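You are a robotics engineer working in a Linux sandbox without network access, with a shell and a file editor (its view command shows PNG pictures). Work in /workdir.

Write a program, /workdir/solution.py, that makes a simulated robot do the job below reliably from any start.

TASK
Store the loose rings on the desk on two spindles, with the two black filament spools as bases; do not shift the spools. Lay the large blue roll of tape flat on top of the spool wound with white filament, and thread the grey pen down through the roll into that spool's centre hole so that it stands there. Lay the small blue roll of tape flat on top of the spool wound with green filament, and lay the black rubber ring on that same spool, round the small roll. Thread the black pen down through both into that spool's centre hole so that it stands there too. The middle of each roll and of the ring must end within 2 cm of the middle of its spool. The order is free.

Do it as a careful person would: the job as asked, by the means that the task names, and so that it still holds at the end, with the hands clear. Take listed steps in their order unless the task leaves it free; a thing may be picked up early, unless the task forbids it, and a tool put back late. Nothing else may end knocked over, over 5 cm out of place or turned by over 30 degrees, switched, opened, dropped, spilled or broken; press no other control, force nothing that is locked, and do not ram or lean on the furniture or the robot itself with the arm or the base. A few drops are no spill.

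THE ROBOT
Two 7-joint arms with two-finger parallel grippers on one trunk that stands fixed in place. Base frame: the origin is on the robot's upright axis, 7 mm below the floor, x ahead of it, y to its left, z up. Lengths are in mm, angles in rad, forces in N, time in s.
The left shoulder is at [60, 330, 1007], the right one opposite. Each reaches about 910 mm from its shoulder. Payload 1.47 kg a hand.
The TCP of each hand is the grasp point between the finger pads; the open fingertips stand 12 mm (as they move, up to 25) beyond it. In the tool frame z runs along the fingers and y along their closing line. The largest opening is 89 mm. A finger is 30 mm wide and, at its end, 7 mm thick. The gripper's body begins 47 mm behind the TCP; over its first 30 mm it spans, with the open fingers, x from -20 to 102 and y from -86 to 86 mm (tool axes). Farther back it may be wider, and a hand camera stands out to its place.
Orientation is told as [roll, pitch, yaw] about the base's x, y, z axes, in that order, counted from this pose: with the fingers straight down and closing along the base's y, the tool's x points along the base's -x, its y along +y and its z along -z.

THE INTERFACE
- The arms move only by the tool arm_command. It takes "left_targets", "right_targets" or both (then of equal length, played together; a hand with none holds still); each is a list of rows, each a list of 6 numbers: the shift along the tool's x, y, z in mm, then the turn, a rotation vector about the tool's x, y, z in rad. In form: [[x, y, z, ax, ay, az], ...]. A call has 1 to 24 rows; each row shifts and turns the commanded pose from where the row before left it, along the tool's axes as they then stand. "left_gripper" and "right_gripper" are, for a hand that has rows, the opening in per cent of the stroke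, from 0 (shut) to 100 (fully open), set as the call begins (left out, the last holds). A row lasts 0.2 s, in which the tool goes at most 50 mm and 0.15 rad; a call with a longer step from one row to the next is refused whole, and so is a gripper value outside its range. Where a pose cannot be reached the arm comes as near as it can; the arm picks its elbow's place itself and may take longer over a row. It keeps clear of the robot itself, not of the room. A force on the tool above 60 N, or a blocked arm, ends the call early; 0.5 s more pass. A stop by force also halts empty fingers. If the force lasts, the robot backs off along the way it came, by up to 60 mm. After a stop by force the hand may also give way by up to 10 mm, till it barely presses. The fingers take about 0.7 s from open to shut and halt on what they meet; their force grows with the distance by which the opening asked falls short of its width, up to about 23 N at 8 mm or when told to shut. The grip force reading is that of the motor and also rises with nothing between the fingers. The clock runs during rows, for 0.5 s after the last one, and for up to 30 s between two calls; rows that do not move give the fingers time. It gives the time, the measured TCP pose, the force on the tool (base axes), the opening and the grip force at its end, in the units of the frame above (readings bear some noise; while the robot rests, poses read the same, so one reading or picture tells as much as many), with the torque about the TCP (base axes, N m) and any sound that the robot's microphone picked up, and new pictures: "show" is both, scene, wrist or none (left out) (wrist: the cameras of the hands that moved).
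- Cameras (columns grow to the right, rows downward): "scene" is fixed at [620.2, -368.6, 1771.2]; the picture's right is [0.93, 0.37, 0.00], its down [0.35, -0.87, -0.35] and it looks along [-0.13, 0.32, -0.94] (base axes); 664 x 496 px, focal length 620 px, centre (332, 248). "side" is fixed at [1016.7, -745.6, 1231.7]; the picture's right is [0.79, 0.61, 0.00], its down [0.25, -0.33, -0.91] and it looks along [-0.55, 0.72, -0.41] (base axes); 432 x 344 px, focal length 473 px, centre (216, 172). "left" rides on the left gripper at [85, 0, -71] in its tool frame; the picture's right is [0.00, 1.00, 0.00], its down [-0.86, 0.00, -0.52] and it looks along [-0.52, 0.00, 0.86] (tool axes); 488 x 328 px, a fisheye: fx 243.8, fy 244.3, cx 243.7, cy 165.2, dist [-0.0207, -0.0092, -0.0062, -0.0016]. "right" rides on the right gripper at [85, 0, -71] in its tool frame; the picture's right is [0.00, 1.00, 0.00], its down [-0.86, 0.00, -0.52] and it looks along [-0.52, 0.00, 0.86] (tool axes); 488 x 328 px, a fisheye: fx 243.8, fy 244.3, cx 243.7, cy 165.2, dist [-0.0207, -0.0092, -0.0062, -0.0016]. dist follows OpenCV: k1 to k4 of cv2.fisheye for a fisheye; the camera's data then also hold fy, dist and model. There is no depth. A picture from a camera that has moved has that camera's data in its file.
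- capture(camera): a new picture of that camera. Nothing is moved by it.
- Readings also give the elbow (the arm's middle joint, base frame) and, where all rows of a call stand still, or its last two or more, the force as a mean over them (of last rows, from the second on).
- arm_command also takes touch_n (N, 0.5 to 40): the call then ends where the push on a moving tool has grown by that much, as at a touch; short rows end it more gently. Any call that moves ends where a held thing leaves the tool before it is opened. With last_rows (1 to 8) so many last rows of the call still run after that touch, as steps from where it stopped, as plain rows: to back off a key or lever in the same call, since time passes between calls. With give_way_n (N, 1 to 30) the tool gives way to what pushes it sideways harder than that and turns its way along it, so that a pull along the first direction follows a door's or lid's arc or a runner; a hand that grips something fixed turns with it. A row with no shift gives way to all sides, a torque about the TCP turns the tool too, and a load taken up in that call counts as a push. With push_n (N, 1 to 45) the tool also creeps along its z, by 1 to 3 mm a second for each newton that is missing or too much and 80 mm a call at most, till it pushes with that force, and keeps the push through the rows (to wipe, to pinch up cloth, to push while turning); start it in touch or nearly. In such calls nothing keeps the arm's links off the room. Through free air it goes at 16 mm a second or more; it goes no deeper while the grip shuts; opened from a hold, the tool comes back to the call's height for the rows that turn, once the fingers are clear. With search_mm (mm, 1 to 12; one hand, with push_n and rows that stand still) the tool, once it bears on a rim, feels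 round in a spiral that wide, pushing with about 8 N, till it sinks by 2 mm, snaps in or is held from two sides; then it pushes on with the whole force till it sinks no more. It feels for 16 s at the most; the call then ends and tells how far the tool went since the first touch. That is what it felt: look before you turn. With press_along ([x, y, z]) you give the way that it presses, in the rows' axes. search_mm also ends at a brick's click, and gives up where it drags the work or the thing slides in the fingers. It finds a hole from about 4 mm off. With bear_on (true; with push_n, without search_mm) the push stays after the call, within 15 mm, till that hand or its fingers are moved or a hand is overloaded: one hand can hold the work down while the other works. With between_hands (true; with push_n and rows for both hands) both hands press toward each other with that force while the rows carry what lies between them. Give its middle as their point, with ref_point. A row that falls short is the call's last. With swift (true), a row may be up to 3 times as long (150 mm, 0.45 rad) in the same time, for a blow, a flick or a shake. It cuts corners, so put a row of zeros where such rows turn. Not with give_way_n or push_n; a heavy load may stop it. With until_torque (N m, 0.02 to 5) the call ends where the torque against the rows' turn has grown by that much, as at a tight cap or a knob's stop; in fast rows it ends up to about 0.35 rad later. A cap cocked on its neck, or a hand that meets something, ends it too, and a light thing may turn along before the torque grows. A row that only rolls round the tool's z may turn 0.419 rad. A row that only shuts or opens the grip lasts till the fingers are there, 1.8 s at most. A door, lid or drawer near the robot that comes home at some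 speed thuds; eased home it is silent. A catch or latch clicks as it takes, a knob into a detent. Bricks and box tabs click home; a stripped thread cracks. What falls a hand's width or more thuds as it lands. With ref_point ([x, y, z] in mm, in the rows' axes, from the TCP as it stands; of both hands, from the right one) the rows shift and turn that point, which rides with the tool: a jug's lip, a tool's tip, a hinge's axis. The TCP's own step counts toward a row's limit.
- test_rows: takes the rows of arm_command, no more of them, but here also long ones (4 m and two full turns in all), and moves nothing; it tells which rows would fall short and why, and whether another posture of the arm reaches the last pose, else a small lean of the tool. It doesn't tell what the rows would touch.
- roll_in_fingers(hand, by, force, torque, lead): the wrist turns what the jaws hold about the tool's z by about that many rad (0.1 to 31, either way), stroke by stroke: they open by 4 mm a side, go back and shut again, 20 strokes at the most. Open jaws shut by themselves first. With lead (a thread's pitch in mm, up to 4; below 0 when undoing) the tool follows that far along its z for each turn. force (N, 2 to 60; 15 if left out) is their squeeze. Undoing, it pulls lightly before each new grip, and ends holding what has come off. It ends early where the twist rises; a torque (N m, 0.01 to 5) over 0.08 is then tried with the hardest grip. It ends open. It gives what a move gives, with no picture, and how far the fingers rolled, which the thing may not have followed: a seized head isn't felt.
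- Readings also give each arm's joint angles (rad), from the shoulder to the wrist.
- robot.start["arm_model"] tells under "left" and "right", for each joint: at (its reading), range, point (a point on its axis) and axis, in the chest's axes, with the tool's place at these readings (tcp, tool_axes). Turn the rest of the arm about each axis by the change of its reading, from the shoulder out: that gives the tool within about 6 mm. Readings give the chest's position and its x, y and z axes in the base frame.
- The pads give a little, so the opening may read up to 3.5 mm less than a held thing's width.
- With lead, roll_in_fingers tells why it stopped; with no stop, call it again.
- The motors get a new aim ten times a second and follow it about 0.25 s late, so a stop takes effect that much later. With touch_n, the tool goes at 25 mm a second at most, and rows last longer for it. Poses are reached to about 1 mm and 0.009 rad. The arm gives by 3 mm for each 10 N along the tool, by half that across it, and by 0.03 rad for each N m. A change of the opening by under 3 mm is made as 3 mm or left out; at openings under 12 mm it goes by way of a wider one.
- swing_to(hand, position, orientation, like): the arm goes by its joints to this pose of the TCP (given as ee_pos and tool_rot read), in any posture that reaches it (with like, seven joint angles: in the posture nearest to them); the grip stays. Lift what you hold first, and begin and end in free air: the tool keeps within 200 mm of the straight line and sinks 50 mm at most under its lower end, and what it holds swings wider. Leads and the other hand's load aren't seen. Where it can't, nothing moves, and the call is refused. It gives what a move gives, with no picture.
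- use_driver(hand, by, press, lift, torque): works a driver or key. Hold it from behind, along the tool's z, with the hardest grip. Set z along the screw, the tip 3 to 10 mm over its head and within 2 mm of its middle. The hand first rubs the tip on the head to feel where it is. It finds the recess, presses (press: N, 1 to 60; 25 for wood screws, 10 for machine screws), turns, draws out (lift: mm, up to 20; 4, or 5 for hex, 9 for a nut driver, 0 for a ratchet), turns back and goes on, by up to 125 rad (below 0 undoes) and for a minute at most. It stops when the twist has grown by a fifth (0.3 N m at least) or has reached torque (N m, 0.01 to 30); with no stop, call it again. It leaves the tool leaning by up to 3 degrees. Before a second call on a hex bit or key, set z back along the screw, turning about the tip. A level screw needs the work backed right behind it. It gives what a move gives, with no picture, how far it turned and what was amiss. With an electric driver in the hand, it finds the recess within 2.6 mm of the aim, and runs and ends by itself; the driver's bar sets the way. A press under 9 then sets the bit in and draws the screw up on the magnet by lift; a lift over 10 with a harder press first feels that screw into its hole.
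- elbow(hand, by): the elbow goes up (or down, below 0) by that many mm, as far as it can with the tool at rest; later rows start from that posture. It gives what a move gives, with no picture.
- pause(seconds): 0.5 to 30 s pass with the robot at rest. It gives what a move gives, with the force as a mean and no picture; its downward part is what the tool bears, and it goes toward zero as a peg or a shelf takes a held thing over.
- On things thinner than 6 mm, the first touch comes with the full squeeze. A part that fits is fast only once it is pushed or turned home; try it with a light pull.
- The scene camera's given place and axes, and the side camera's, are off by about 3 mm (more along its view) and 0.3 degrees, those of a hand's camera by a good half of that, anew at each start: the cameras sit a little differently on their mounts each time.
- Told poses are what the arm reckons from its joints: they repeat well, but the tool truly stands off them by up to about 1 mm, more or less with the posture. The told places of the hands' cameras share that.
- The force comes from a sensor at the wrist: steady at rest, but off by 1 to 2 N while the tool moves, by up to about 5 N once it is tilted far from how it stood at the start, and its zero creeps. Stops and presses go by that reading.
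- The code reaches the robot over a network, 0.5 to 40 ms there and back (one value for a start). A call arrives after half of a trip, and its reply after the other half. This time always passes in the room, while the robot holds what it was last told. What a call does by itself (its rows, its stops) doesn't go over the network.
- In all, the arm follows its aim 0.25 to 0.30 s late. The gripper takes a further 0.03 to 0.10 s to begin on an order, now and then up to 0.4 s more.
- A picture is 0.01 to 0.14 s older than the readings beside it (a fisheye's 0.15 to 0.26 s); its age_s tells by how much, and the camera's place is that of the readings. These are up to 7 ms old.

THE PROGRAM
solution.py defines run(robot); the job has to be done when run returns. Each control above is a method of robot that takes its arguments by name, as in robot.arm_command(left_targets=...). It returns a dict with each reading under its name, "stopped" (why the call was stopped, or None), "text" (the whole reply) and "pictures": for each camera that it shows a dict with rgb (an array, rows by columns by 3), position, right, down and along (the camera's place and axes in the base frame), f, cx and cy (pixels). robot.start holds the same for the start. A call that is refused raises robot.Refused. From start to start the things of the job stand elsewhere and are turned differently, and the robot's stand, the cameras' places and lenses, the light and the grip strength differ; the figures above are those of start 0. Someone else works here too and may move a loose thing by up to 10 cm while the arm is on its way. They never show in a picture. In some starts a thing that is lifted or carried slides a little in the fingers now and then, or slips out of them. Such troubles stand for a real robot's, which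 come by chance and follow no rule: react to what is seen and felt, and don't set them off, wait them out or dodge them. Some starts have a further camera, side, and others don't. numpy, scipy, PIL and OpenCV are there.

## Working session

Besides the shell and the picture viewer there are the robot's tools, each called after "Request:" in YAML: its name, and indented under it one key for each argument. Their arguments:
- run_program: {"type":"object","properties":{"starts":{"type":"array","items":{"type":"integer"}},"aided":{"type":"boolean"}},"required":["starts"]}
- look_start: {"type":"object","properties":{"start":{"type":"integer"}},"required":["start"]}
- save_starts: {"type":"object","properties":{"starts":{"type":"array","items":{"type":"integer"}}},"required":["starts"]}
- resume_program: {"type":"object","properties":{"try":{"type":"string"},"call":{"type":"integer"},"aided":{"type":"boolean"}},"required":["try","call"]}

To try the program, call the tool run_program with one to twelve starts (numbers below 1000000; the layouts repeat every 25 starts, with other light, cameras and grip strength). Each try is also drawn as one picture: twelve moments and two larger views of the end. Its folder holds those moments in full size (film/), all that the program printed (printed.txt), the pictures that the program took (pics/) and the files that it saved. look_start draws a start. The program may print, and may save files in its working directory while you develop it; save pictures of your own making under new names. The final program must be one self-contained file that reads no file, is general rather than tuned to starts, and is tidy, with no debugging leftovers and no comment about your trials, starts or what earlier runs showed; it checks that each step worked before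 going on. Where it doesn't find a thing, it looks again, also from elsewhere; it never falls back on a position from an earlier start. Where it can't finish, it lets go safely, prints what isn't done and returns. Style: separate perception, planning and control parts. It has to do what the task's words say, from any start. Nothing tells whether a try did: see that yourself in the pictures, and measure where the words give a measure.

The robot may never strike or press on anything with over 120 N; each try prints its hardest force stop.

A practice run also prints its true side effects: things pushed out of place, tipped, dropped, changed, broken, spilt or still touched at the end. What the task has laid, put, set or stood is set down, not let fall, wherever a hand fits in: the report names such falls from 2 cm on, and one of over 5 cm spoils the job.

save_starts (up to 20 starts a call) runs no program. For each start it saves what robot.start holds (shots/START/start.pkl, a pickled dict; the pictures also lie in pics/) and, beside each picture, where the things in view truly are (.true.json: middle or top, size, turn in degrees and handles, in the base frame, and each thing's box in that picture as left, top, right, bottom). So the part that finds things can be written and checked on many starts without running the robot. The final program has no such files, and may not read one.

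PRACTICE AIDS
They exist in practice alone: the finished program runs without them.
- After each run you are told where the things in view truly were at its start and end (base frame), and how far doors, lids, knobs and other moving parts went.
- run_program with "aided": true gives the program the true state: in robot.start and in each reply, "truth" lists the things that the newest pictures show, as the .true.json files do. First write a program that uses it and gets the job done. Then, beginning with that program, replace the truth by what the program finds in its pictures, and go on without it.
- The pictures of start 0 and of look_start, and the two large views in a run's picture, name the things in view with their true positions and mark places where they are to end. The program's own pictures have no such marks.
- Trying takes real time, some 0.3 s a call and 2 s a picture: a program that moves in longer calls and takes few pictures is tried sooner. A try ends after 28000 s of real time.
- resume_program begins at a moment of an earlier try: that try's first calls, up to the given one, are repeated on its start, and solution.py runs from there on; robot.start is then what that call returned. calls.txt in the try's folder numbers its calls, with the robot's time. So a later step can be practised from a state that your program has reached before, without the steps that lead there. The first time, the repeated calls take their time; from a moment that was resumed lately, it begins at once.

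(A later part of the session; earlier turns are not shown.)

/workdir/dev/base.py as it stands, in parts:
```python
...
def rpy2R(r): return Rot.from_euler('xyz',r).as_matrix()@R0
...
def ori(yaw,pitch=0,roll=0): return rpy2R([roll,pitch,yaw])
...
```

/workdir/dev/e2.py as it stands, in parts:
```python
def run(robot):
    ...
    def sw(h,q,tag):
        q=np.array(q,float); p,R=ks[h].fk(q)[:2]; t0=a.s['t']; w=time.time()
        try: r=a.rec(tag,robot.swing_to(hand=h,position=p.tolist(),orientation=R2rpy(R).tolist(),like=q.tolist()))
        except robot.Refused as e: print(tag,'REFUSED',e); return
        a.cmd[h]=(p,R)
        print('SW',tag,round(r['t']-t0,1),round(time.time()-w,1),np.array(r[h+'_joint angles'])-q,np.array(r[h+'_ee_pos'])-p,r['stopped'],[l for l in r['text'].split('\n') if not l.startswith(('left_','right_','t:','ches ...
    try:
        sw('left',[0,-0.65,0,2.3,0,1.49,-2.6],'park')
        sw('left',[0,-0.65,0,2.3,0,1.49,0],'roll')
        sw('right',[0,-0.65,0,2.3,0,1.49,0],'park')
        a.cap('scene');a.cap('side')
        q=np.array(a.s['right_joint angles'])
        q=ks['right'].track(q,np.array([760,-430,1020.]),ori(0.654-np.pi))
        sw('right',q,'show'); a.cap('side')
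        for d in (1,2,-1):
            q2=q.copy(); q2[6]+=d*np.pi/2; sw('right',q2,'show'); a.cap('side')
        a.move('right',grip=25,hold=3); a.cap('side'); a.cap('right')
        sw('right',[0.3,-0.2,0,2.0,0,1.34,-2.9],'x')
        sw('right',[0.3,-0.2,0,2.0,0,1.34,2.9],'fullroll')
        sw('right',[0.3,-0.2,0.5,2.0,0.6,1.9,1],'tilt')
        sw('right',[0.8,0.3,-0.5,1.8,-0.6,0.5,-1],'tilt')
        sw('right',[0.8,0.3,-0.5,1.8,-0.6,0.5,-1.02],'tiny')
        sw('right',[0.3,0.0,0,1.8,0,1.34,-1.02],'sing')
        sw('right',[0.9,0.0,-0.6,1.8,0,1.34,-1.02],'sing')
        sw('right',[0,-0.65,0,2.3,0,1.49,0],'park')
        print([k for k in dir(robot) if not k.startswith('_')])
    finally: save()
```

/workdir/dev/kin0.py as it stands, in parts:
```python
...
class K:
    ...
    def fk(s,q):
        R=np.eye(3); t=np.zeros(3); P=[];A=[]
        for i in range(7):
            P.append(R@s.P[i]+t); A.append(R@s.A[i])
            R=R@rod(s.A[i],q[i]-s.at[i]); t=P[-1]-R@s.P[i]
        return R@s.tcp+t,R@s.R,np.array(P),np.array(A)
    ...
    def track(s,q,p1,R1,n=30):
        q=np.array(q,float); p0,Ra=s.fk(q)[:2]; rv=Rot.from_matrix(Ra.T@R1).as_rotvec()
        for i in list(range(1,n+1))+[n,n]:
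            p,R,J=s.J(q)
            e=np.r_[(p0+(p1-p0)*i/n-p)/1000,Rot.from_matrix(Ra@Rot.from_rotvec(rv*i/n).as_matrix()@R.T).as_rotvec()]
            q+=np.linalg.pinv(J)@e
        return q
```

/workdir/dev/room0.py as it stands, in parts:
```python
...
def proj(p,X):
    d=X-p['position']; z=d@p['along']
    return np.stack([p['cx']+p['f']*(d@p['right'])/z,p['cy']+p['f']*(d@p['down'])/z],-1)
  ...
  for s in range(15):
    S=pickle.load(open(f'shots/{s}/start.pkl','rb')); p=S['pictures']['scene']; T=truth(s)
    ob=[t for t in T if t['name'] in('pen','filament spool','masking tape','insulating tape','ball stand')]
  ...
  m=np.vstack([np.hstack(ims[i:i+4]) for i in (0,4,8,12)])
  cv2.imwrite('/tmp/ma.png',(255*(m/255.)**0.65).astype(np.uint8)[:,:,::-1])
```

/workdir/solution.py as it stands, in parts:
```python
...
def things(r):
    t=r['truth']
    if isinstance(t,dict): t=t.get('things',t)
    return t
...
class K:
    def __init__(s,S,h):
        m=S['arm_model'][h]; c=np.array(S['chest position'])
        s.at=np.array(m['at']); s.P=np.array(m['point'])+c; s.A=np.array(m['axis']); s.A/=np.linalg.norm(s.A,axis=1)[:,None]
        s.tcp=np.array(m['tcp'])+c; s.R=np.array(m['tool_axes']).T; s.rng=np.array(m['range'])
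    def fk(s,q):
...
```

Request:
run_program:
  starts: [0]
  aided: true

```text
start 0: the program ran to its end; ended at 26 s after 24 calls; force stops 2, the hardest at 144 N; side effects: chair was pushed out of place; pedestal lower was changed; picture: runs/003_start0/film.png
truly, at the start (base frame, mm): masking tape middle [593.0, 108.0, 759.0], turned -46.0 degrees; filament spool middle [566.0, -79.0, 767.0], turned 43.0 degrees; pen middle [386.0, -115.0, 751.0], turned -10.0 degrees; insulating tape middle [475.0, 51.0, 756.0], turned 142.0 degrees; filament spool middle [660.0, -221.0, 767.0], turned 41.0 degrees; ball stand middle [812.0, -123.0, 757.0], turned -49.0 degrees; pen middle [513.0, -321.0, 751.0], turned 169.0 degrees; keyboard esc key middle [691.0, -406.0, 762.0], slid to -0.0 (shut 0.0, open 3.0); keyboard letter z key middle [715.0, -403.0, 762.0], slid to -0.0 (shut 0.0, open 3.0); keyboard letter a key middle [726.0, -385.0, 762.0], slid to -0.0 (shut 0.0, open 3.0); keyboard letter x key middle [727.0, -418.0, 762.0], slid to -0.0 (shut 0.0, open 3.0); keyboard letter s key middle [738.0, -400.0, 762.0], slid to -0.0 (shut 0.0, open 3.0); keyboard letter q key middle [737.0, -368.0, 762.0], slid to -0.0 (shut 0.0, open 3.0); keyboard letter c key middle [739.0, -434.0, 762.0], slid to -0.0 (shut 0.0, open 3.0); keyboard letter d key middle [750.0, -415.0, 762.0], slid to -0.0 (shut 0.0, open 3.0); keyboard letter w key middle [749.0, -383.0, 762.0], slid to -0.0 (shut 0.0, open 3.0)
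truly, at the end (base frame, mm): masking tape middle [593.0, 108.0, 759.0], turned -46.0 degrees; filament spool middle [566.0, -79.0, 767.0], turned 43.0 degrees; pen middle [386.0, -115.0, 751.0], turned -10.0 degrees; insulating tape middle [475.0, 51.0, 756.0], turned 142.0 degrees; filament spool middle [660.0, -221.0, 767.0], turned 41.0 degrees; ball stand middle [812.0, -123.0, 757.0], turned -49.0 degrees; pen middle [513.0, -321.0, 751.0], turned 169.0 degrees; flannel shirt middle [409.0, 576.0, 1446.0], turned -49.0 degrees
truly, parts that move: keyboard esc key slides from 0 (shut) to 3 (open) mm: -0 at the start, -0 to -0 on the way, -0 at the end; keyboard letter z key slides from 0 (shut) to 3 (open) mm: -0 at the start, -0 to -0 on the way, -0 at the end; keyboard letter a key slides from 0 (shut) to 3 (open) mm: -0 at the start, -0 to -0 on the way, -0 at the end; keyboard letter x key slides from 0 (shut) to 3 (open) mm: -0 at the start, -0 to -0 on the way, -0 at the end; keyboard letter s key slides from 0 (shut) to 3 (open) mm: -0 at the start, -0 to -0 on the way, -0 at the end; keyboard letter q key slides from 0 (shut) to 3 (open) mm: -0 at the start, -0 to -0 on the way, -0 at the end; keyboard letter c key slides from 0 (shut) to 3 (open) mm: -0 at the start, -0 to -0 on the way, -0 at the end; keyboard letter d key slides from 0 (shut) to 3 (open) mm: -0 at the start, -0 to -0 on the way, -0 at the end
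] [ 0.125 -0.154 -0.   ] None []
show REFUSED it found no way there; nothing moved
 right t 19.0 want [-248.2 -332.5  472.3] got [-248.2, -332.7, 472.3] [0.065, -0.074, 1.22] F [-0.2, 0.1, 0.0] w 22.8 0.1 q [-2.613, 1.335, -0.478, 2.262, -0.75, -0.552, -0.145] None
x REFUSED it found no way there; nothing moved
fullroll REFUSED it found no way there; nothing moved
tilt REFUSED it found no way there; nothing moved
SW tilt 2.8 3.5 [-1.894  0.67   0.352  0.661  0.302  0.032  0.462] [-662.31  -325.996 -467.938] stopped (right hand): the force on the tool passed its limit at 144 N (the readings are from after the stop); the commanded pose is now the measured one ['the right wrist leant on something, up to 36 N', 'heard: click', 'stops so far: 1, the hardest at 144 N', 'stopped (right hand): the force on the tool passed its limit at 144 N (the readings are from after the stop); the commanded pose is now the measured one']
SW tiny 1.2 1.9 [-1.741  0.637  0.306  0.668  0.295 -0.022  0.448] [-642.709 -354.896 -465.937] stopped (right hand): the arm was blocked; the commanded pose is now the measured one ['the right wrist leant on something, up to 30 N', 'stops so far: 2, the hardest at 144 N', 'stopped (right hand): the arm was blocked; the commanded pose is now the measured one']
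SW sing 1.1 1.8 [-1.185  0.894 -0.185  0.656 -0.314 -0.801  0.46 ] [-440.542 -321.849 -477.079] stopped (right hand): the arm was blocked; the commanded pose is now the measured one ['the right wrist leant on something, up to 30 N', 'stops so far: 3, the hardest at 144 N', 'stopped (right hand): the arm was blocked; the commanded pose is now the measured one']
SW sing 1.2 2.4 [-1.638  0.859  0.384  0.619 -0.288 -0.722  0.491] [-414.425 -339.952 -463.07 ] stopped (right hand): the arm was blocked; the commanded pose is now the measured one ['the right wrist leant on something, up to 39 N', 'heard: thud', 'stops so far: 4, the hardest at 144 N', 'stopped (right hand): the arm was blocked; the commanded pose is now the measured one']
SW park 1.2 2.0 [-0.691  1.394 -0.199  0.135 -0.276 -0.827 -0.503] [-207.723 -208.009 -462.304] stopped (right hand): the force on the tool passed its limit at 78 N (the readings are from after the stop); the commanded pose is now the measured one ['stops so far: 5, the hardest at 144 N', 'stopped (right hand): the force on the tool passed its limit at 78 N (the readings are from after the stop); the commanded pose is now the measured one']
['Refused', 'start']
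```

```bash
cd /workdir; head -8 runs/003_start0/printed.txt | cut -c1-250; grep -i swing runs/003_start0/calls.txt | head -5 | cut -c1-330
```

```text
SW park 1.6 2.1 [-0.014 -0.003  0.01   0.002  0.005 -0.001 -0.004] [-0.812  0.42   0.212] None []
SW roll 3.7 4.7 [-0.002  0.002  0.002 -0.003  0.     0.004 -0.002] [-0.55   0.167  0.312] None []
SW park 3.6 5.5 [ 0.     0.001 -0.002  0.     0.002 -0.001  0.   ] [-0.123 -0.209 -0.004] None []
show REFUSED it found no way there; nothing moved
SW show 5.6 7.3 [-2.715  2.937 -0.489 -2.93  -0.686 -0.141 -2.23 ] [0.142 0.155 0.003] None []
SW show 2.5 2.9 [-2.762  2.907 -0.44  -2.909 -0.615 -0.11  -2.341] [ 0.125 -0.154 -0.   ] None []
show REFUSED it found no way there; nothing moved
 right t 19.0 want [-248.2 -332.5  472.3] got [-248.2, -332.7, 472.3] [0.065, -0.074, 1.22] F [-0.2, 0.1, 0.0] w 22.8 0.1 q [-2.613, 1.335, -0.478, 2.262, -0.75, -0.552, -0.145] None
1 1.6 s swing_to
2 5.3 s swing_to
3 8.9 s swing_to
7 14.5 s swing_to
9 17.0 s swing_to
```

```bash
cd /workdir; python3 - <<'E'
s=open('dev/e2.py').read()
s=s.replace("np.array([760,-430,1020.]),ori(0.654-np.pi))","np.array([680,-430,1000.]),ori(0.654-np.pi))\n        assert np.linalg.norm(ks['right'].fk(q)[0]-[680,-430,1000])<1")
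s=s.replace("t0=a.s['t']; w=time.time()","t0=a.s['t']; w=time.time()\n        assert p[2]>880 and p[0]>200 and -640<p[1]<400,p")
s=s.replace("[0.8,0.3,-0.5,1.8,-0.6,0.5,-1]","[0.8,0.1,-0.5,1.8,-0.6,0.5,-1]").replace("[0.8,0.3,-0.5,1.8,-0.6,0.5,-1.02]","[0.8,0.1,-0.5,1.8,-0.6,0.5,-1.02]").replace("for d in (1,2,-1):","for d in (1,-1):")
open('dev/e2.py','w').write(s)
import sys,pickle; sys.path.insert(0,'dev')
from kin0 import *; from base import *
k=K(pickle.load(open('shots/0/start.pkl','rb')),'right')
q=k.track([0,-0.65,0,2.3,0,1.49,0],np.array([680,-430,1000.]),ori(0.654-np.pi)); print(q.round(2),k.fk(q)[0].round())
for q in ([0.3,-0.2,0,2.0,0,1.34,-2.9],[0.3,-0.2,0.5,2.0,0.6,1.9,1],[0.8,0.1,-0.5,1.8,-0.6,0.5,-1],[0.3,0.0,0,1.8,0,1.34,-1.02],[0,-0.65,0,2.3,0,1.49,0]): print(k.fk(q)[0].round())
E
cat dev/base.py dev/kin0.py dev/e2.py > solution.py
```

```text
[-0.08  0.57 -0.13  1.17  0.07  1.41 -0.85] [ 680. -430. 1000.]
[ 462. -206. 1055.]
[ 156.  -16. 1075.]
[ 692. -157. 1143.]
[ 519. -188. 1051.]
[ 349. -330. 1075.]
```

```bash
cd /workdir; sed -i 's/\[0.3,-0.2,0.5,2.0,0.6,1.9,1\]/[0.0,-0.2,0.3,2.0,-0.4,1.7,1]/' dev/e2.py; cat dev/base.py dev/kin0.py dev/e2.py > solution.py
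```

```text
(no output)
```

Request:
run_program:
  starts: [0]
  aided: true

```text
start 0: the program ran to its end; ended at 44 s after 22 calls; force stops 0; side effects: none; picture: runs/004_start0/film.png
truly, at the start (base frame, mm): masking tape middle [593.0, 108.0, 759.0], turned -46.0 degrees; filament spool middle [566.0, -79.0, 767.0], turned 43.0 degrees; pen middle [386.0, -115.0, 751.0], turned -10.0 degrees; insulating tape middle [475.0, 51.0, 756.0], turned 142.0 degrees; filament spool middle [660.0, -221.0, 767.0], turned 41.0 degrees; ball stand middle [812.0, -123.0, 757.0], turned -49.0 degrees; pen middle [513.0, -321.0, 751.0], turned 169.0 degrees; keyboard esc key middle [691.0, -406.0, 762.0], slid to -0.0 (shut 0.0, open 3.0); keyboard letter z key middle [715.0, -403.0, 762.0], slid to -0.0 (shut 0.0, open 3.0); keyboard letter a key middle [726.0, -385.0, 762.0], slid to -0.0 (shut 0.0, open 3.0); keyboard letter x key middle [727.0, -418.0, 762.0], slid to -0.0 (shut 0.0, open 3.0); keyboard letter s key middle [738.0, -400.0, 762.0], slid to -0.0 (shut 0.0, open 3.0); keyboard letter q key middle [737.0, -368.0, 762.0], slid to -0.0 (shut 0.0, open 3.0); keyboard letter c key middle [739.0, -434.0, 762.0], slid to -0.0 (shut 0.0, open 3.0); keyboard letter d key middle [750.0, -415.0, 762.0], slid to -0.0 (shut 0.0, open 3.0); keyboard letter w key middle [749.0, -383.0, 762.0], slid to -0.0 (shut 0.0, open 3.0)
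truly, at the end (base frame, mm): masking tape middle [593.0, 108.0, 759.0], turned -46.0 degrees; filament spool middle [566.0, -79.0, 767.0], turned 43.0 degrees; pen middle [386.0, -115.0, 751.0], turned -10.0 degrees; insulating tape middle [475.0, 51.0, 756.0], turned 142.0 degrees; filament spool middle [660.0, -221.0, 767.0], turned 41.0 degrees; ball stand middle [812.0, -123.0, 757.0], turned -49.0 degrees; pen middle [513.0, -321.0, 751.0], turned 169.0 degrees; flannel shirt middle [409.0, 576.0, 1446.0], turned -49.0 degrees
truly, parts that move: keyboard esc key slides from 0 (shut) to 3 (open) mm: -0 at the start, -0 to -0 on the way, -0 at the end; keyboard letter z key slides from 0 (shut) to 3 (open) mm: -0 at the start, -0 to -0 on the way, -0 at the end; keyboard letter a key slides from 0 (shut) to 3 (open) mm: -0 at the start, -0 to -0 on the way, -0 at the end; keyboard letter x key slides from 0 (shut) to 3 (open) mm: -0 at the start, -0 to -0 on the way, -0 at the end; keyboard letter s key slides from 0 (shut) to 3 (open) mm: -0 at the start, -0 to -0 on the way, -0 at the end; keyboard letter q key slides from 0 (shut) to 3 (open) mm: -0 at the start, -0 to -0 on the way, -0 at the end; keyboard letter c key slides from 0 (shut) to 3 (open) mm: -0 at the start, -0 to -0 on the way, -0 at the end; keyboard letter d key slides from 0 (shut) to 3 (open) mm: -0 at the start, -0 to -0 on the way, -0 at the end
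SW park 2.4 3.8 [-0.012 -0.003  0.009  0.002  0.005 -0.003 -0.004] [-0.012 -0.28   0.312] None []
SW roll 4.5 5.3 [-0.002  0.004  0.002 -0.005  0.     0.004 -0.003] [ 0.25  -0.233  0.412] None []
SW park 3.7 5.7 [ 0.002  0.004 -0.002 -0.003 -0.002  0.002  0.003] [ 0.377 -0.009 -0.004] None []
SW show 2.3 3.3 [-0.034  0.001  0.052 -0.003 -0.026 -0.002  0.016] [ 0.3 -0.  -0.2] None []
SW show 2.5 3.7 [ 0.006  0.003 -0.011 -0.003  0.009  0.001 -0.004] [0.452 0.465 0.2  ] None []
SW show 4.3 4.9 [-0.039 -0.003  0.063  0.002 -0.033 -0.004  0.018] [ 0.265  0.548 -0.3  ] None []
 right t 21.7 want [ 679.9 -429.9 1000. ] got [680.2, -429.4, 999.7] [0.002, 0.0, -0.916] F [0.0, 0.1, -0.1] w 22.8 0.1 q [-0.115, 0.565, -0.068, 1.171, 0.037, 1.405, -2.403] None
SW x 2.5 3.4 [ 0.     0.001 -0.002 -0.002  0.     0.     0.001] [ 0.564 -0.629  0.633] None []
SW fullroll 8.1 10.2 [-0.066 -0.002  0.059  0.002  0.01  -0.003 -0.011] [-0.029 -0.002  0.433] None []
SW tilt 2.9 2.8 [ 0.003  0.003 -0.005 -0.002 -0.001  0.002 -0.002] [ 0.124 -0.567  0.077] None []
SW tilt 3.0 2.6 [-0.097 -0.002  0.102 -0.002 -0.021  0.006  0.009] [-0.111  0.027 -0.286] None []
SW tiny 0.8 1.0 [-0.097 -0.004  0.102  0.001 -0.028 -0.001  0.023] [-0.111 -0.074 -0.586] None []
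SW sing 1.7 1.8 [ 0.349 -0.005 -0.349  0.006  0.    -0.007  0.001] [-0.642  0.051 -0.679] None []
SW sing 1.0 1.1 [-0.251  0.002  0.251 -0.002  0.     0.    -0.001] [ 0.075  0.048 -0.07 ] None []
SW park 2.0 2.3 [ 0.002 -0.001  0.     0.002 -0.003  0.001  0.003] [-0.623  0.091 -0.204] None []
['Refused', 'start']
```

```bash
cd /workdir; python3 - <<'E'
import sys,pickle,cv2; sys.path.insert(0,'dev')
from kin0 import *; from base import *; from room0 import proj
L=pickle.load(open('runs/004_start0/log.pkl','rb'))
ims=[]
for t,r in L:
    if 't' in r: st=r; tag=t
    if 'side' in r.get('pictures',{}) and tag!='park':
        p=r['pictures']['side']; P=np.array(st['right_ee_pos']); R=rpy2R(st['right_tool_rot'])
        ax=0 if abs(R[:,0]@p['right'])>.7 else 1
        A_,Z=np.meshgrid(np.arange(-120,120,.5),np.arange(-330,50,.5))
        X=P+A_[...,None]*R[:,ax]+Z[...,None]*R[:,2]
        im=cv2.remap(p['rgb'],proj(p,X).astype(np.float32),None,cv2.INTER_CUBIC); im=(255*(im/255.)**.55).astype(np.uint8)
        for a in range(-100,120,20):
            for z in range(-320,50,20): cv2.circle(im,((a+120)*2,(z+330)*2),1,(255,255,0) if a%100 and z%100 else (255,0,0),-1)
        cv2.putText(im,'xy'[ax],(5,20),0,.7,(0,255,0),2); ims.append(im)
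cv2.imwrite('/tmp/ma.png',np.hstack(ims)[:,:,::-1])
E
```

```text
(no output)
```

View /tmp/ma.png

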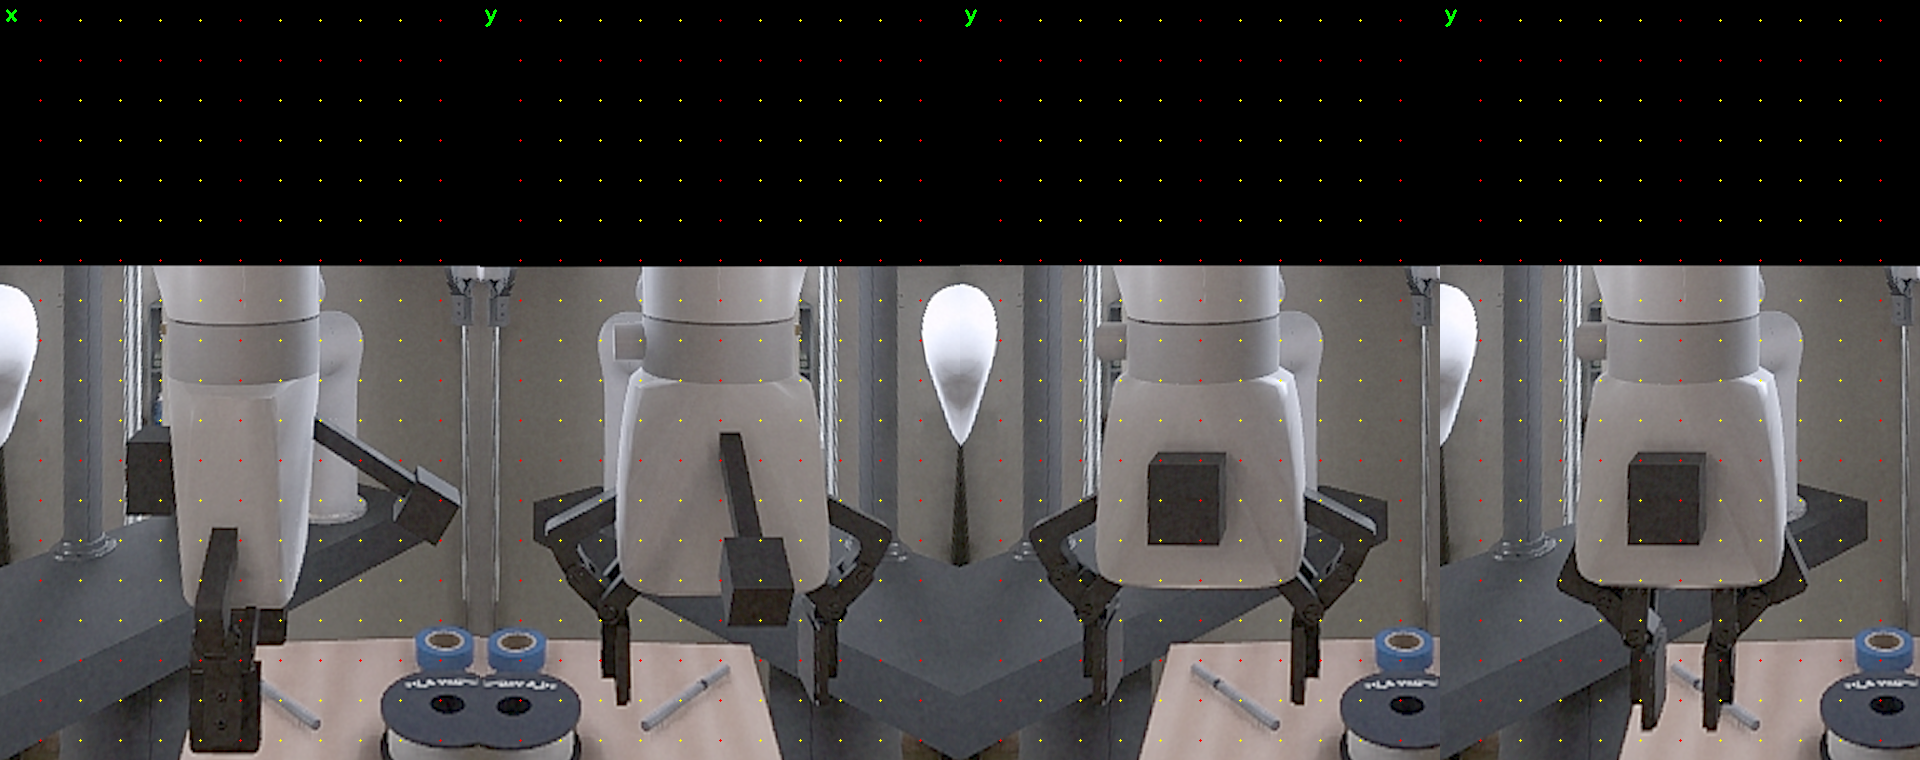

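```bash
mkdir -p /workdir/src; cd /workdir; cat > src/0_model.py <<'E'
"""Stores two rolls of tape and a rubber ring on two filament spools, with a pen as each spindle.

The parts, in order: the model of the workplace, perception, planning, control and the job.
Lengths are in mm and angles in rad; a pose is a 4 x 4 matrix in the base frame.
"""
from dataclasses import dataclass, field, replace
from functools import lru_cache
from itertools import product

import cv2
import numpy as np
from scipy import ndimage
from scipy.optimize import least_squares
from scipy.spatial.distance import cdist
from scipy.spatial.transform import Rotation

# ======================================================================================
# Model of the workplace
# ======================================================================================

HANDS = ("left", "right")
UP = np.array([0.0, 0.0, 1.0])
FINGERS_DOWN = np.diag([-1.0, 1.0, -1.0])


@dataclass(frozen=True)
class Shape:
    """A round body: the radii of its bore and its outside, its length, its edges' radius."""
    inner: float
    outer: float
    length: float
    rounding: float = 0.0


WHITE_SPOOL, GREEN_SPOOL = "white spool", "green spool"
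LARGE_ROLL, SMALL_ROLL, RING = "large roll", "small roll", "rubber ring"
GREY_PEN, BLACK_PEN, TOY = "grey pen", "black pen", "red toy"
SPOOLS = (WHITE_SPOOL, GREEN_SPOOL)
PENS = (GREY_PEN, BLACK_PEN)
SPOOL_SHAPE = Shape(15.0, 60.0, 40.0)
PEN_SHAPE = Shape(0.0, 4.6, 140.0)
SHAPES = {
    WHITE_SPOOL: SPOOL_SHAPE, GREEN_SPOOL: SPOOL_SHAPE, GREY_PEN: PEN_SHAPE, BLACK_PEN: PEN_SHAPE,
    LARGE_ROLL: Shape(38.0, 56.0, 25.0), SMALL_ROLL: Shape(16.0, 31.0, 19.0),
    RING: Shape(49.5, 69.5, 20.0, 10.0), TOY: Shape(0.0, 30.0, 54.0),
}
# What goes on which spool, in working order: the pens come last, as they stand in the way.
BASE_OF = {RING: GREEN_SPOOL, SMALL_ROLL: GREEN_SPOOL, LARGE_ROLL: WHITE_SPOOL,
           BLACK_PEN: GREEN_SPOOL, GREY_PEN: WHITE_SPOOL}

USUAL_DESK_HEIGHT = 740.0
DESK_DEPTH = 550.0
WORK_AREA_LENGTH = 500.0
# Keep-out boxes round the fittings, in the frame of the desk as it is found in the pictures:
# along the desk from its free end, forward from its back edge, up from its top.
KEEP_OUT = {
    "wall": ((-3000, -3000, -800), (3000, -12, 2000)),
    "clothes": ((-3000, -100, 150), (-240, 45, 2000)),
    "keyboard": ((508, 335, 0), (850, 475, 20)),
    "computer": ((512, 70, 0), (670, 210, 55)),
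    "monitor": ((555, 110, 50), (1300, 230, 520)),
    "chair back": ((200, 960, -800), (1000, 1500, 400)),
}


class Setback(Exception):
    """A step did not work out; the job looks again and may try anew."""


def unit(vectors):
    return vectors / np.maximum(np.linalg.norm(vectors, axis=-1, keepdims=True), 1e-9)


def turn(axis, angle):
    """The rotation matrix about a unit axis; several angles give several matrices."""
    x, y, z = axis
    cross = np.array([[0.0, -z, y], [z, 0.0, -x], [-y, x, 0.0]])
    angle = np.asarray(angle, float)[..., None, None]
    return np.eye(3) + np.sin(angle) * cross + (1 - np.cos(angle)) * (cross @ cross)


def angle_between(a, b):
    return float(np.arccos(np.clip(a @ b, -1.0, 1.0)))


def across(axis):
    """Two unit vectors that are square to the axis and to each other."""
    first = unit(np.cross(axis, [0.0, 1.0, 0.0] if abs(axis[2]) > 0.7 else UP))
    return first, np.cross(axis, first)


def spokes(axis, count):
    """Unit vectors spread evenly round an axis."""
    first, second = across(axis)
    angles = np.arange(count)[:, None] * 2 * np.pi / count
    return np.cos(angles) * first + np.sin(angles) * second


def make_pose(rotation, position):
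    pose = np.zeros(np.shape(rotation)[:-2] + (4, 4))
    pose[..., :3, :3], pose[..., :3, 3], pose[..., 3, 3] = rotation, position, 1.0
    return pose


def shifted(pose, shift):
    return make_pose(pose[..., :3, :3], pose[..., :3, 3] + shift)


def apply(pose, points):
    """Carries points (N x 3) out of a pose's frame; several poses give several sets."""
    return points @ np.swapaxes(pose[..., :3, :3], -1, -2) + pose[..., None, :3, 3]


def pose_step(start, end):
    """The shift and the rotation vector that lead from one pose to another, in the first's axes."""
    step = np.linalg.inv(start) @ end
    return step[:3, 3], Rotation.from_matrix(step[:3, :3]).as_rotvec()


def straight_line(start, end, stride, twist, eased=False):
    """Poses from start (left out) to end, at most stride mm and twist rad apart."""
    shift, spin = pose_step(start, end)
    steps = max(np.linalg.norm(shift) / stride, np.linalg.norm(spin) / twist)
    count = max(1, int(np.ceil(steps * (1.5 if eased else 1.0))))
    share = np.arange(1, count + 1)[:, None] / count
    if eased:
        share = share ** 2 * (3 - 2 * share)
    return start @ make_pose(Rotation.from_rotvec(share * spin).as_matrix(), share * shift)


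@dataclass(frozen=True, eq=False)
class Thing:
    """A thing at a place. A held or standing pen's axis points from its foot to its head."""
    name: str
    centre: np.ndarray
    axis: np.ndarray

    @property
    def shape(self):
        return SHAPES[self.name]

    @property
    def top(self):
        return self.centre + self.axis * self.shape.length / 2

    @property
    def foot(self):
        return self.centre - self.axis * self.shape.length / 2

    @property
    def tilt(self):
        return float(np.arccos(min(1.0, abs(self.axis[2]))))

    def moved(self, pose):
        return Thing(self.name, pose[:3, :3] @ self.centre + pose[:3, 3], pose[:3, :3] @ self.axis)

    def distance(self, points):
        """The distance of points from the surface, below zero inside."""
        shape, offset = self.shape, points - self.centre
        height = offset @ self.axis
        radius = np.sqrt(np.maximum(np.einsum("...i,...i", offset, offset) - height ** 2, 0.0))
        sideways = radius - shape.outer
        if shape.inner:
            sideways = np.maximum(sideways, shape.inner - radius)
        a, b = sideways + shape.rounding, np.abs(height) - shape.length / 2 + shape.rounding
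        outside = np.hypot(np.maximum(a, 0.0), np.maximum(b, 0.0))
        return outside + np.minimum(np.maximum(a, b), 0.0) - shape.rounding

    def balls(self):
        """Centres and radii of balls that fill the thing."""
        shape = self.shape
        if not shape.inner:
            return np.linspace(self.foot, self.top, 15), np.full(15, shape.outer)
        centres = self.centre + spokes(self.axis, 24) * (shape.inner + shape.outer) / 2
        return centres, np.full(24, shape.length / 2)


@dataclass
class Desk:
    """The desk top: the back corner of its free end, and its axes (rows: along, forward, up)."""
    corner: np.ndarray
    axes: np.ndarray

    @property
    def height(self):
        return self.corner[2]

    def from_base(self, points):
        return (points - self.corner) @ self.axes.T

    def to_base(self, points):
        return np.asarray(points, float) @ self.axes + self.corner

    def inset(self, points):
        """How far inside the top's edges points lie."""
        along, forward, _ = np.moveaxis(self.from_base(points), -1, 0)
        return np.minimum(along, np.minimum(forward, DESK_DEPTH - forward))


@dataclass
class World:
    """What is known of the workplace at the moment."""
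    desk: Desk
    things: dict = field(default_factory=dict)

    def note(self, thing):
        self.things[thing.name] = thing

    def others(self, *names):
        return [thing for name, thing in self.things.items() if name not in names]

    def set_desk_height(self, height):
        rise = UP * (height - self.desk.height)
        self.desk.corner = self.desk.corner + rise
        for thing in self.others():
            self.note(replace(thing, centre=thing.centre + rise))

    def goal(self, name):
        """The thing as it is to end."""
        spool = self.things[BASE_OF[name]]
        rest = spool.foot if name in PENS else spool.top
        return Thing(name, rest + UP * SHAPES[name].length / 2, UP)

E
cat > src/2_planning.py <<'E'

# ======================================================================================
# Planning
# ======================================================================================

FULL_OPENING = 89.0
FINGER_WIDTH = 30.0
JOINT_MARGIN = 0.08
LEAST_ELBOW_BEND = 0.62
LEAST_WRIST_BEND = 0.3
TRAVEL_MARGIN = 25.0
CARRY_MARGIN = 12.0
WORK_MARGIN = 2.5
APPROACH_HEIGHT = 35.0
LOOK_DISTANCE = 85.0


@dataclass(frozen=True)
class Grip:
    """Openings on a thing, before it and after it, and the fingertips' height over its underside."""
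    width: float
    before: tuple
    after: float
    floor_gap: float


PEN_GRIP = Grip(9.2, (28.0, 18.0), 26.0, 0.7)
GRIPS = {RING: Grip(20.0, (42.0, 27.0), 28.0, 1.5), LARGE_ROLL: Grip(18.0, (42.0, 30.0), 32.0, 5.0),
         SMALL_ROLL: Grip(62.0, (84.0, 70.0), 69.0, 6.0), GREY_PEN: PEN_GRIP, BLACK_PEN: PEN_GRIP}


class Kinematics:
    """The geometry of one arm; every method takes a stack of postures or poses."""

    def __init__(self, model, chest):
        self.at = np.array(model["at"])
        self.points = np.array(model["point"]) + chest
        self.axes = unit(np.array(model["axis"]))
        tool_axes = Rotation.from_matrix(np.array(model["tool_axes"]).T).as_matrix()
        self.tool = make_pose(tool_axes, np.array(model["tcp"]) + chest)
        self.low, self.high = (np.array(model["range"]) + [JOINT_MARGIN, -JOINT_MARGIN]).T
        self.low[3], self.low[5] = LEAST_ELBOW_BEND, LEAST_WRIST_BEND
        self.shoulder = self.points[0]

    def forward(self, joints):
        """The tool's poses, and a point on each joint's axis and that axis."""
        rotation, offset = np.tile(np.eye(3), (len(joints), 1, 1)), np.zeros((len(joints), 3))
        points, axes = [], []
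        for point, axis, angle in zip(self.points, self.axes, (joints - self.at).T):
            points.append(rotation @ point + offset)
            axes.append(rotation @ axis)
            rotation = rotation @ turn(axis, angle)
            offset = points[-1] - rotation @ point
        return make_pose(rotation, offset) @ self.tool, np.stack(points, 1), np.stack(axes, 1)

    def pose(self, posture):
        return self.forward(posture[None])[0][0]

    def _step(self, joints, goals, damping, locked=()):
        """The least joint motion towards the goals, and how far off these are (m and rad)."""
        poses, points, axes = self.forward(joints)
        spin = goals[:, :3, :3] @ np.swapaxes(poses[:, :3, :3], 1, 2)
        error = np.c_[(goals[:, :3, 3] - poses[:, :3, 3]) / 1000, Rotation.from_matrix(spin).as_rotvec()]
        effect = np.concatenate([np.cross(axes, poses[:, None, :3, 3] - points) / 1000, axes], 2)
        effect[:, list(locked)] = 0.0
        normal = np.swapaxes(effect, 1, 2) @ effect + damping * np.eye(6)
        return (effect @ np.linalg.solve(normal, error[..., None]))[..., 0], np.linalg.norm(error, axis=1)

    def slack(self, joints):
        """How far postures are from the nearest joint limit."""
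        return np.minimum(joints - self.low, self.high - joints).min(-1)

    def solve(self, goals, swivel=0.0):
        """Elbow-up postures for the poses, and which of them are usable."""
        reach = goals[:, :3, 3] - 250.0 * goals[:, :3, 2] - self.shoulder
        joints = np.tile([0.0, 0.3, swivel, 1.7, 0.0, 1.15, 0.0], (len(goals), 1))
        joints[:, 0] = np.arctan2(reach[:, 1], reach[:, 0]) * np.sign(self.axes[0, 2])
        poses, _, axes = self.forward(joints)
        have, want = poses[:, :3, 1], goals[:, :3, 1]
        joints[:, 6] = np.arctan2((np.cross(have, want) * axes[:, 6]).sum(1), (have * want).sum(1))
        for damping in np.geomspace(1e-2, 1e-6, 18):
            step, error = self._step(joints, goals, damping, locked=[2])
            joints += step / np.maximum(1.0, np.abs(step).max(1, keepdims=True) / 0.4)
        joints = (joints + np.pi) % (2 * np.pi) - np.pi
        return joints, (error < 5e-4) & (self.slack(joints) > 0)

    def follow(self, posture, waypoints):
        """The postures that the arm takes on straight lines through the poses; None if it cannot."""
        track, start = [posture], self.pose(posture)
        least_slack = min(0.0, self.slack(posture)) - 0.02
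        for waypoint in waypoints:
            for goal in straight_line(start, waypoint, 14.0, 0.08):
                joints = track[-1][None]
                for _ in range(2):
                    step, error = self._step(joints, goal[None], 1e-6)
                    joints = joints + step
                jump = np.abs(joints[0] - track[-1]).max()
                if error[0] > 0.02 or jump > 0.3 or self.slack(joints[0]) < least_slack:
                    return None
                track.append(joints[0])
            start = waypoint
        return np.array(track)

    def balls(self, joints):
        """The tool's poses, and centres and radii of balls that enclose the links."""
        poses, points, _ = self.forward(joints)
        shoulder, elbow, wrist = points[:, 1], points[:, 3], points[:, 5]
        centres = np.concatenate([np.linspace(shoulder, elbow, 4, axis=1),
                                  np.linspace(elbow, wrist, 6, axis=1)[:, 1:]], 1)
        return poses, centres, np.full(centres.shape[1], 85.0)


def fingertip_reach(opening):
    """How far the fingertips stand beyond the TCP: they swing on links of 55 mm."""
    return float(np.sqrt(55.0 ** 2 - (opening / 2 - 9.0) ** 2) - 30.0)


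@lru_cache(maxsize=None)
def hand_balls(opening):
    """The hand's outline in the tool frame: centres, radii, and which belong to the fingers."""
    half, tip = opening / 2, fingertip_reach(opening)
    profile = ((0, 0), (7, 0), (7, 6), (12, 12), (12, 22), (13, 33), (16, 45))
    fingers = [(x, side * (half + out), tip - back, 0.0)
               for side, x, (out, back) in product((-1, 1), np.linspace(-15, 15, 5), profile)]
    knuckles = ((half + 20, tip - 55), (half + 28, tip - 62), (48 + 0.34 * opening, -34 - 0.32 * opening))
    rest = [(x, side * y, z, 8.0) for side, x, (y, z) in product((-1, 1), (-6, 6), knuckles)]
    for z, depth in zip(np.linspace(-57, -141, 7), np.linspace(19, 29, 7)):
        rest += [(x, y, z, 11.0) for x, y in product((-depth, depth), np.linspace(-42, 42, 7))]
        rest += [(0.0, y, z, 12.0) for y in (-42, 0, 42)]
    rest += [(-54, y, z, 7.0) for y, z in product((-12, 0, 12), np.linspace(-80, -116, 4))]
    rest += [(92, 0, -81, 21.0), (70, 0, -95, 10.0), (52, 0, -107, 10.0)]
    rest += [(0, 0, z, 52.0) for z in (-165, -205, -245)]
    balls = np.array(fingers + rest, float)
    return balls[:, :3], balls[:, 3], np.arange(len(balls)) < len(fingers)


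def lowest_fingertip(pose, opening):
    centres, _, is_finger = hand_balls(opening)
    tips = apply(pose, centres[is_finger])
    return tips[tips[:, 2].argmin()]


def pinch_pose(point, closing, down, lean, depth, width):
    """The pose whose pads meet at a point, the fingertips reaching depth below it.

    The hand leans about its closing line; a lean above zero raises the camera's side.
    """
    ahead, slant = np.cross(closing, down), max(abs(lean), 1e-6)
    rotation = np.c_[ahead, closing, down] @ turn((0.0, 1.0, 0.0), lean)
    behind = depth * np.tan(slant)
    before = min(depth / np.tan(slant), FINGER_WIDTH / np.cos(slant) - behind)
    side = 1.0 if lean >= 0 else -1.0
    corner = point + down * depth - side * ahead * (before - behind) / 2
    return make_pose(rotation, corner - rotation @ [-side * FINGER_WIDTH / 2, 0.0, fingertip_reach(width)])


def way_out(pose, rise=APPROACH_HEIGHT):
    """The poses just over a work pose and farther back, from where the hand camera sees the work."""
    above = shifted(pose, UP * rise)
    return above, shifted(above, -LOOK_DISTANCE * pose[..., :3, 2])


@dataclass(frozen=True, eq=False)
class Grasp:
    """A way to take a thing; hand and posture (at the look pose) are filled in by the planner."""
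    thing: Thing
    pose: np.ndarray
    opening: float
    cost: float
    hand: str = None
    posture: np.ndarray = None

    @property
    def held(self):
        """The thing in the tool frame."""
        return self.thing.moved(np.linalg.inv(self.pose))


def ring_grasps(thing):
    """Grasps by the wall, or right across a thing that fits between the fingers."""
    shape, grip = thing.shape, GRIPS[thing.name]
    radius = 0.0 if 2 * shape.outer < FULL_OPENING else (shape.inner + shape.outer) / 2
    depth = shape.length / 2 - grip.floor_gap
    leans = np.radians([0, 10, -10, 20, -20, 28, 35, 42])
    for spoke, side, lean in product(spokes(thing.axis, 24), (1, -1) if radius else (1,), leans):
        pose = pinch_pose(thing.centre + radius * spoke, side * spoke, -thing.axis, lean, depth, grip.width)
        for rank, opening in enumerate(grip.before):
            yield Grasp(thing, pose, opening, 3.0 * abs(lean) + 1.5 * rank)


def pen_grasps(pen, leans, offsets):
    """Grasps at offsets from the middle towards either end, with the hand leaning over that end."""
    depth = pen.shape.outer - PEN_GRIP.floor_gap
    for sign, (lean_rank, lean), (offset_rank, offset) in product((1, -1), enumerate(leans), enumerate(offsets)):
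        axis = sign * pen.axis
        down = -unit(UP - axis * axis[2])
        pose = pinch_pose(pen.centre + offset * axis, np.cross(axis, down), down, lean, depth, PEN_GRIP.width)
        for rank, opening in enumerate(PEN_GRIP.before):
            yield Grasp(replace(pen, axis=axis), pose, opening, 0.4 * lean_rank + 0.4 * offset_rank + 1.5 * rank)


def set_down_poses(held, goal):
    """The tool poses that bring a held thing to its goal, turned every way about the vertical."""
    if goal.tilt > 1.0:
        level = FINGERS_DOWN
    else:
        level = Rotation.align_vectors([UP], [FINGERS_DOWN @ held.axis])[0].as_matrix() @ FINGERS_DOWN
    rotations = turn(UP, np.radians(np.arange(0, 360, 10))) @ level
    return make_pose(rotations, goal.centre - rotations @ held.centre)


def crowding(clearance):
    """The cost of passing close to something."""
    return 4.0 * np.clip(1 - clearance / 22.0, 0.0, None) ** 2


class Planner:
    """Chooses grasps, set-down poses and ways that are in reach and clear of everything known."""

    def __init__(self, world, arms):
        self.world, self.arms = world, arms

    def gaps(self, centres, radii, ignore=(), may_touch_desk=False):
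        """For each set of balls, its distance from each obstacle."""
        local = self.world.desk.from_base(centres)
        distances = [np.where(may_touch_desk, np.inf, local[..., 2])]
        distances += [thing.distance(centres) for thing in self.world.others(*ignore)]
        for low, high in KEEP_OUT.values():
            outside = np.maximum(np.subtract(low, local), np.subtract(local, high))
            distances.append(np.maximum(np.maximum(outside[..., 0], outside[..., 1]), outside[..., 2]))
        return np.stack([(distance - radii).min(-1) for distance in distances], -1)

    def hand_clearance(self, poses, opening, ignore):
        """The hand's clearance at work, where the fingers are meant to come down to the desk."""
        centres, radii, is_finger = hand_balls(opening)
        return self.gaps(apply(poses, centres), radii, ignore, is_finger).min(-1)

    def _body(self, hand, track, opening):
        poses, centres, radii = self.arms[hand].kinematics.balls(track)
        hand_centres, hand_radii, _ = hand_balls(round(opening))
        return np.concatenate([centres, apply(poses, hand_centres)], 1), np.r_[radii, hand_radii]

    def track_gaps(self, hand, track, opening, ignore=(), mind_other=True):
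        """For each posture, the whole arm's distance from each obstacle and from the other arm."""
        centres, radii = self._body(hand, track, opening)
        gaps = self.gaps(centres, radii, ignore)
        if not mind_other:
            return gaps
        other = self.arms[other_hand(hand)]
        other_centres, other_radii = self._body(other.hand, other.posture[None], other.opening)
        between = [(cdist(own, other_centres[0]) - other_radii - radii[:, None]).min() for own in centres]
        return np.c_[gaps, between]

    @staticmethod
    def keeps_clear(gaps, margin):
        """Whether a way keeps the margin, or at least the distance that its two ends have."""
        return bool((gaps >= np.minimum(margin, np.minimum(gaps[0], gaps[-1]) - 1.5)).all())

    def route(self, hand, goal, opening):
        """Postures through which the empty arm can swing to a posture."""
        arm = self.arms[hand]
        start = arm.posture

        def drawn_in(posture, share):
            folded = self.folded(hand, np.array([posture[0]]), posture[6])[0]
            return posture + share * (folded - posture)

        detours = [[], [drawn_in((start + goal) / 2, 0.4)], [drawn_in(start, 0.5)], [drawn_in(goal, 0.5)]]
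        detours += [[drawn_in(start, share), drawn_in(goal, share)] for share in (0.5, 1.0)]
        ahead = [self.folded(hand, np.zeros(1), posture[6])[0] for posture in (start, goal)]
        detours += [ahead, [drawn_in(start, 1.0), *ahead, drawn_in(goal, 1.0)]]
        for margin, detour in product((TRAVEL_MARGIN, CARRY_MARGIN), detours):
            stops = [start, *detour, goal]
            legs = [np.linspace(a, b, 3 + int(np.abs((b - a) * [4, 4, 3, 3, 2, 2, 1]).max() / 0.15))
                    for a, b in zip(stops, stops[1:])]
            if self.keeps_clear(self.track_gaps(hand, np.concatenate(legs), opening), margin):
                return stops[1:]
        raise Setback(f"the {hand} arm has no clear way")

    def folded(self, hand, headings, roll):
        """Postures with the hand drawn in, high and pointing down, at these angles of the first joint."""
        kinematics = self.arms[hand].kinematics
        pose = make_pose(turn(UP, np.pi) @ FINGERS_DOWN, kinematics.shoulder + [265.0, 0.0, 70.0])
        postures = np.tile(kinematics.solve(pose[None])[0], (len(headings), 1))
        postures[:, 0], postures[:, 6] = headings, roll
        return postures

    def parking(self, hand, eye):
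        """A folded posture that is off the work area and out of a camera's sight of it."""
        headings = np.linspace(-1.7, 0.3, 21)
        postures = self.folded(hand, headings, self.arms[hand].posture[6])
        centres, radii = self._body(hand, postures, FULL_OPENING)
        area = self.world.desk.to_base(list(product(np.linspace(0, WORK_AREA_LENGTH, 6),
                                                    np.linspace(0, DESK_DEPTH, 6), [0.0])))
        sight = np.concatenate([*np.linspace(area, eye, 12), area + UP * 350.0])
        aside = np.array([(cdist(body, sight).min(1) - radii).min() for body in centres])
        room = self.gaps(centres, radii).min(1)
        return postures[np.argmax(np.minimum(aside, 130.0) + 3 * np.minimum(room, 70.0) - 20 * np.abs(headings))]

    def viewpoints(self, point, hands, slant, distance):
        """Pairs of hand and posture, the nearest first, whose camera looks at a point at a slant."""
        options = []
        for hand in hands:
            arm = self.arms[hand]
            rotations = (turn(UP, np.radians(np.arange(0, 360, 15))) @ FINGERS_DOWN
                         @ turn((0.0, 1.0, 0.0), CAMERA_FREE_SIGHT - slant))
            sight = np.array([-np.sin(CAMERA_FREE_SIGHT), 0.0, np.cos(CAMERA_FREE_SIGHT)])
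            postures, usable = arm.kinematics.solve(
                make_pose(rotations, point - rotations @ (CAMERA_PLACE + distance * sight)))
            if usable.any():
                postures = postures[usable]
                room = self.track_gaps(hand, postures, FULL_OPENING, mind_other=False).min(1)
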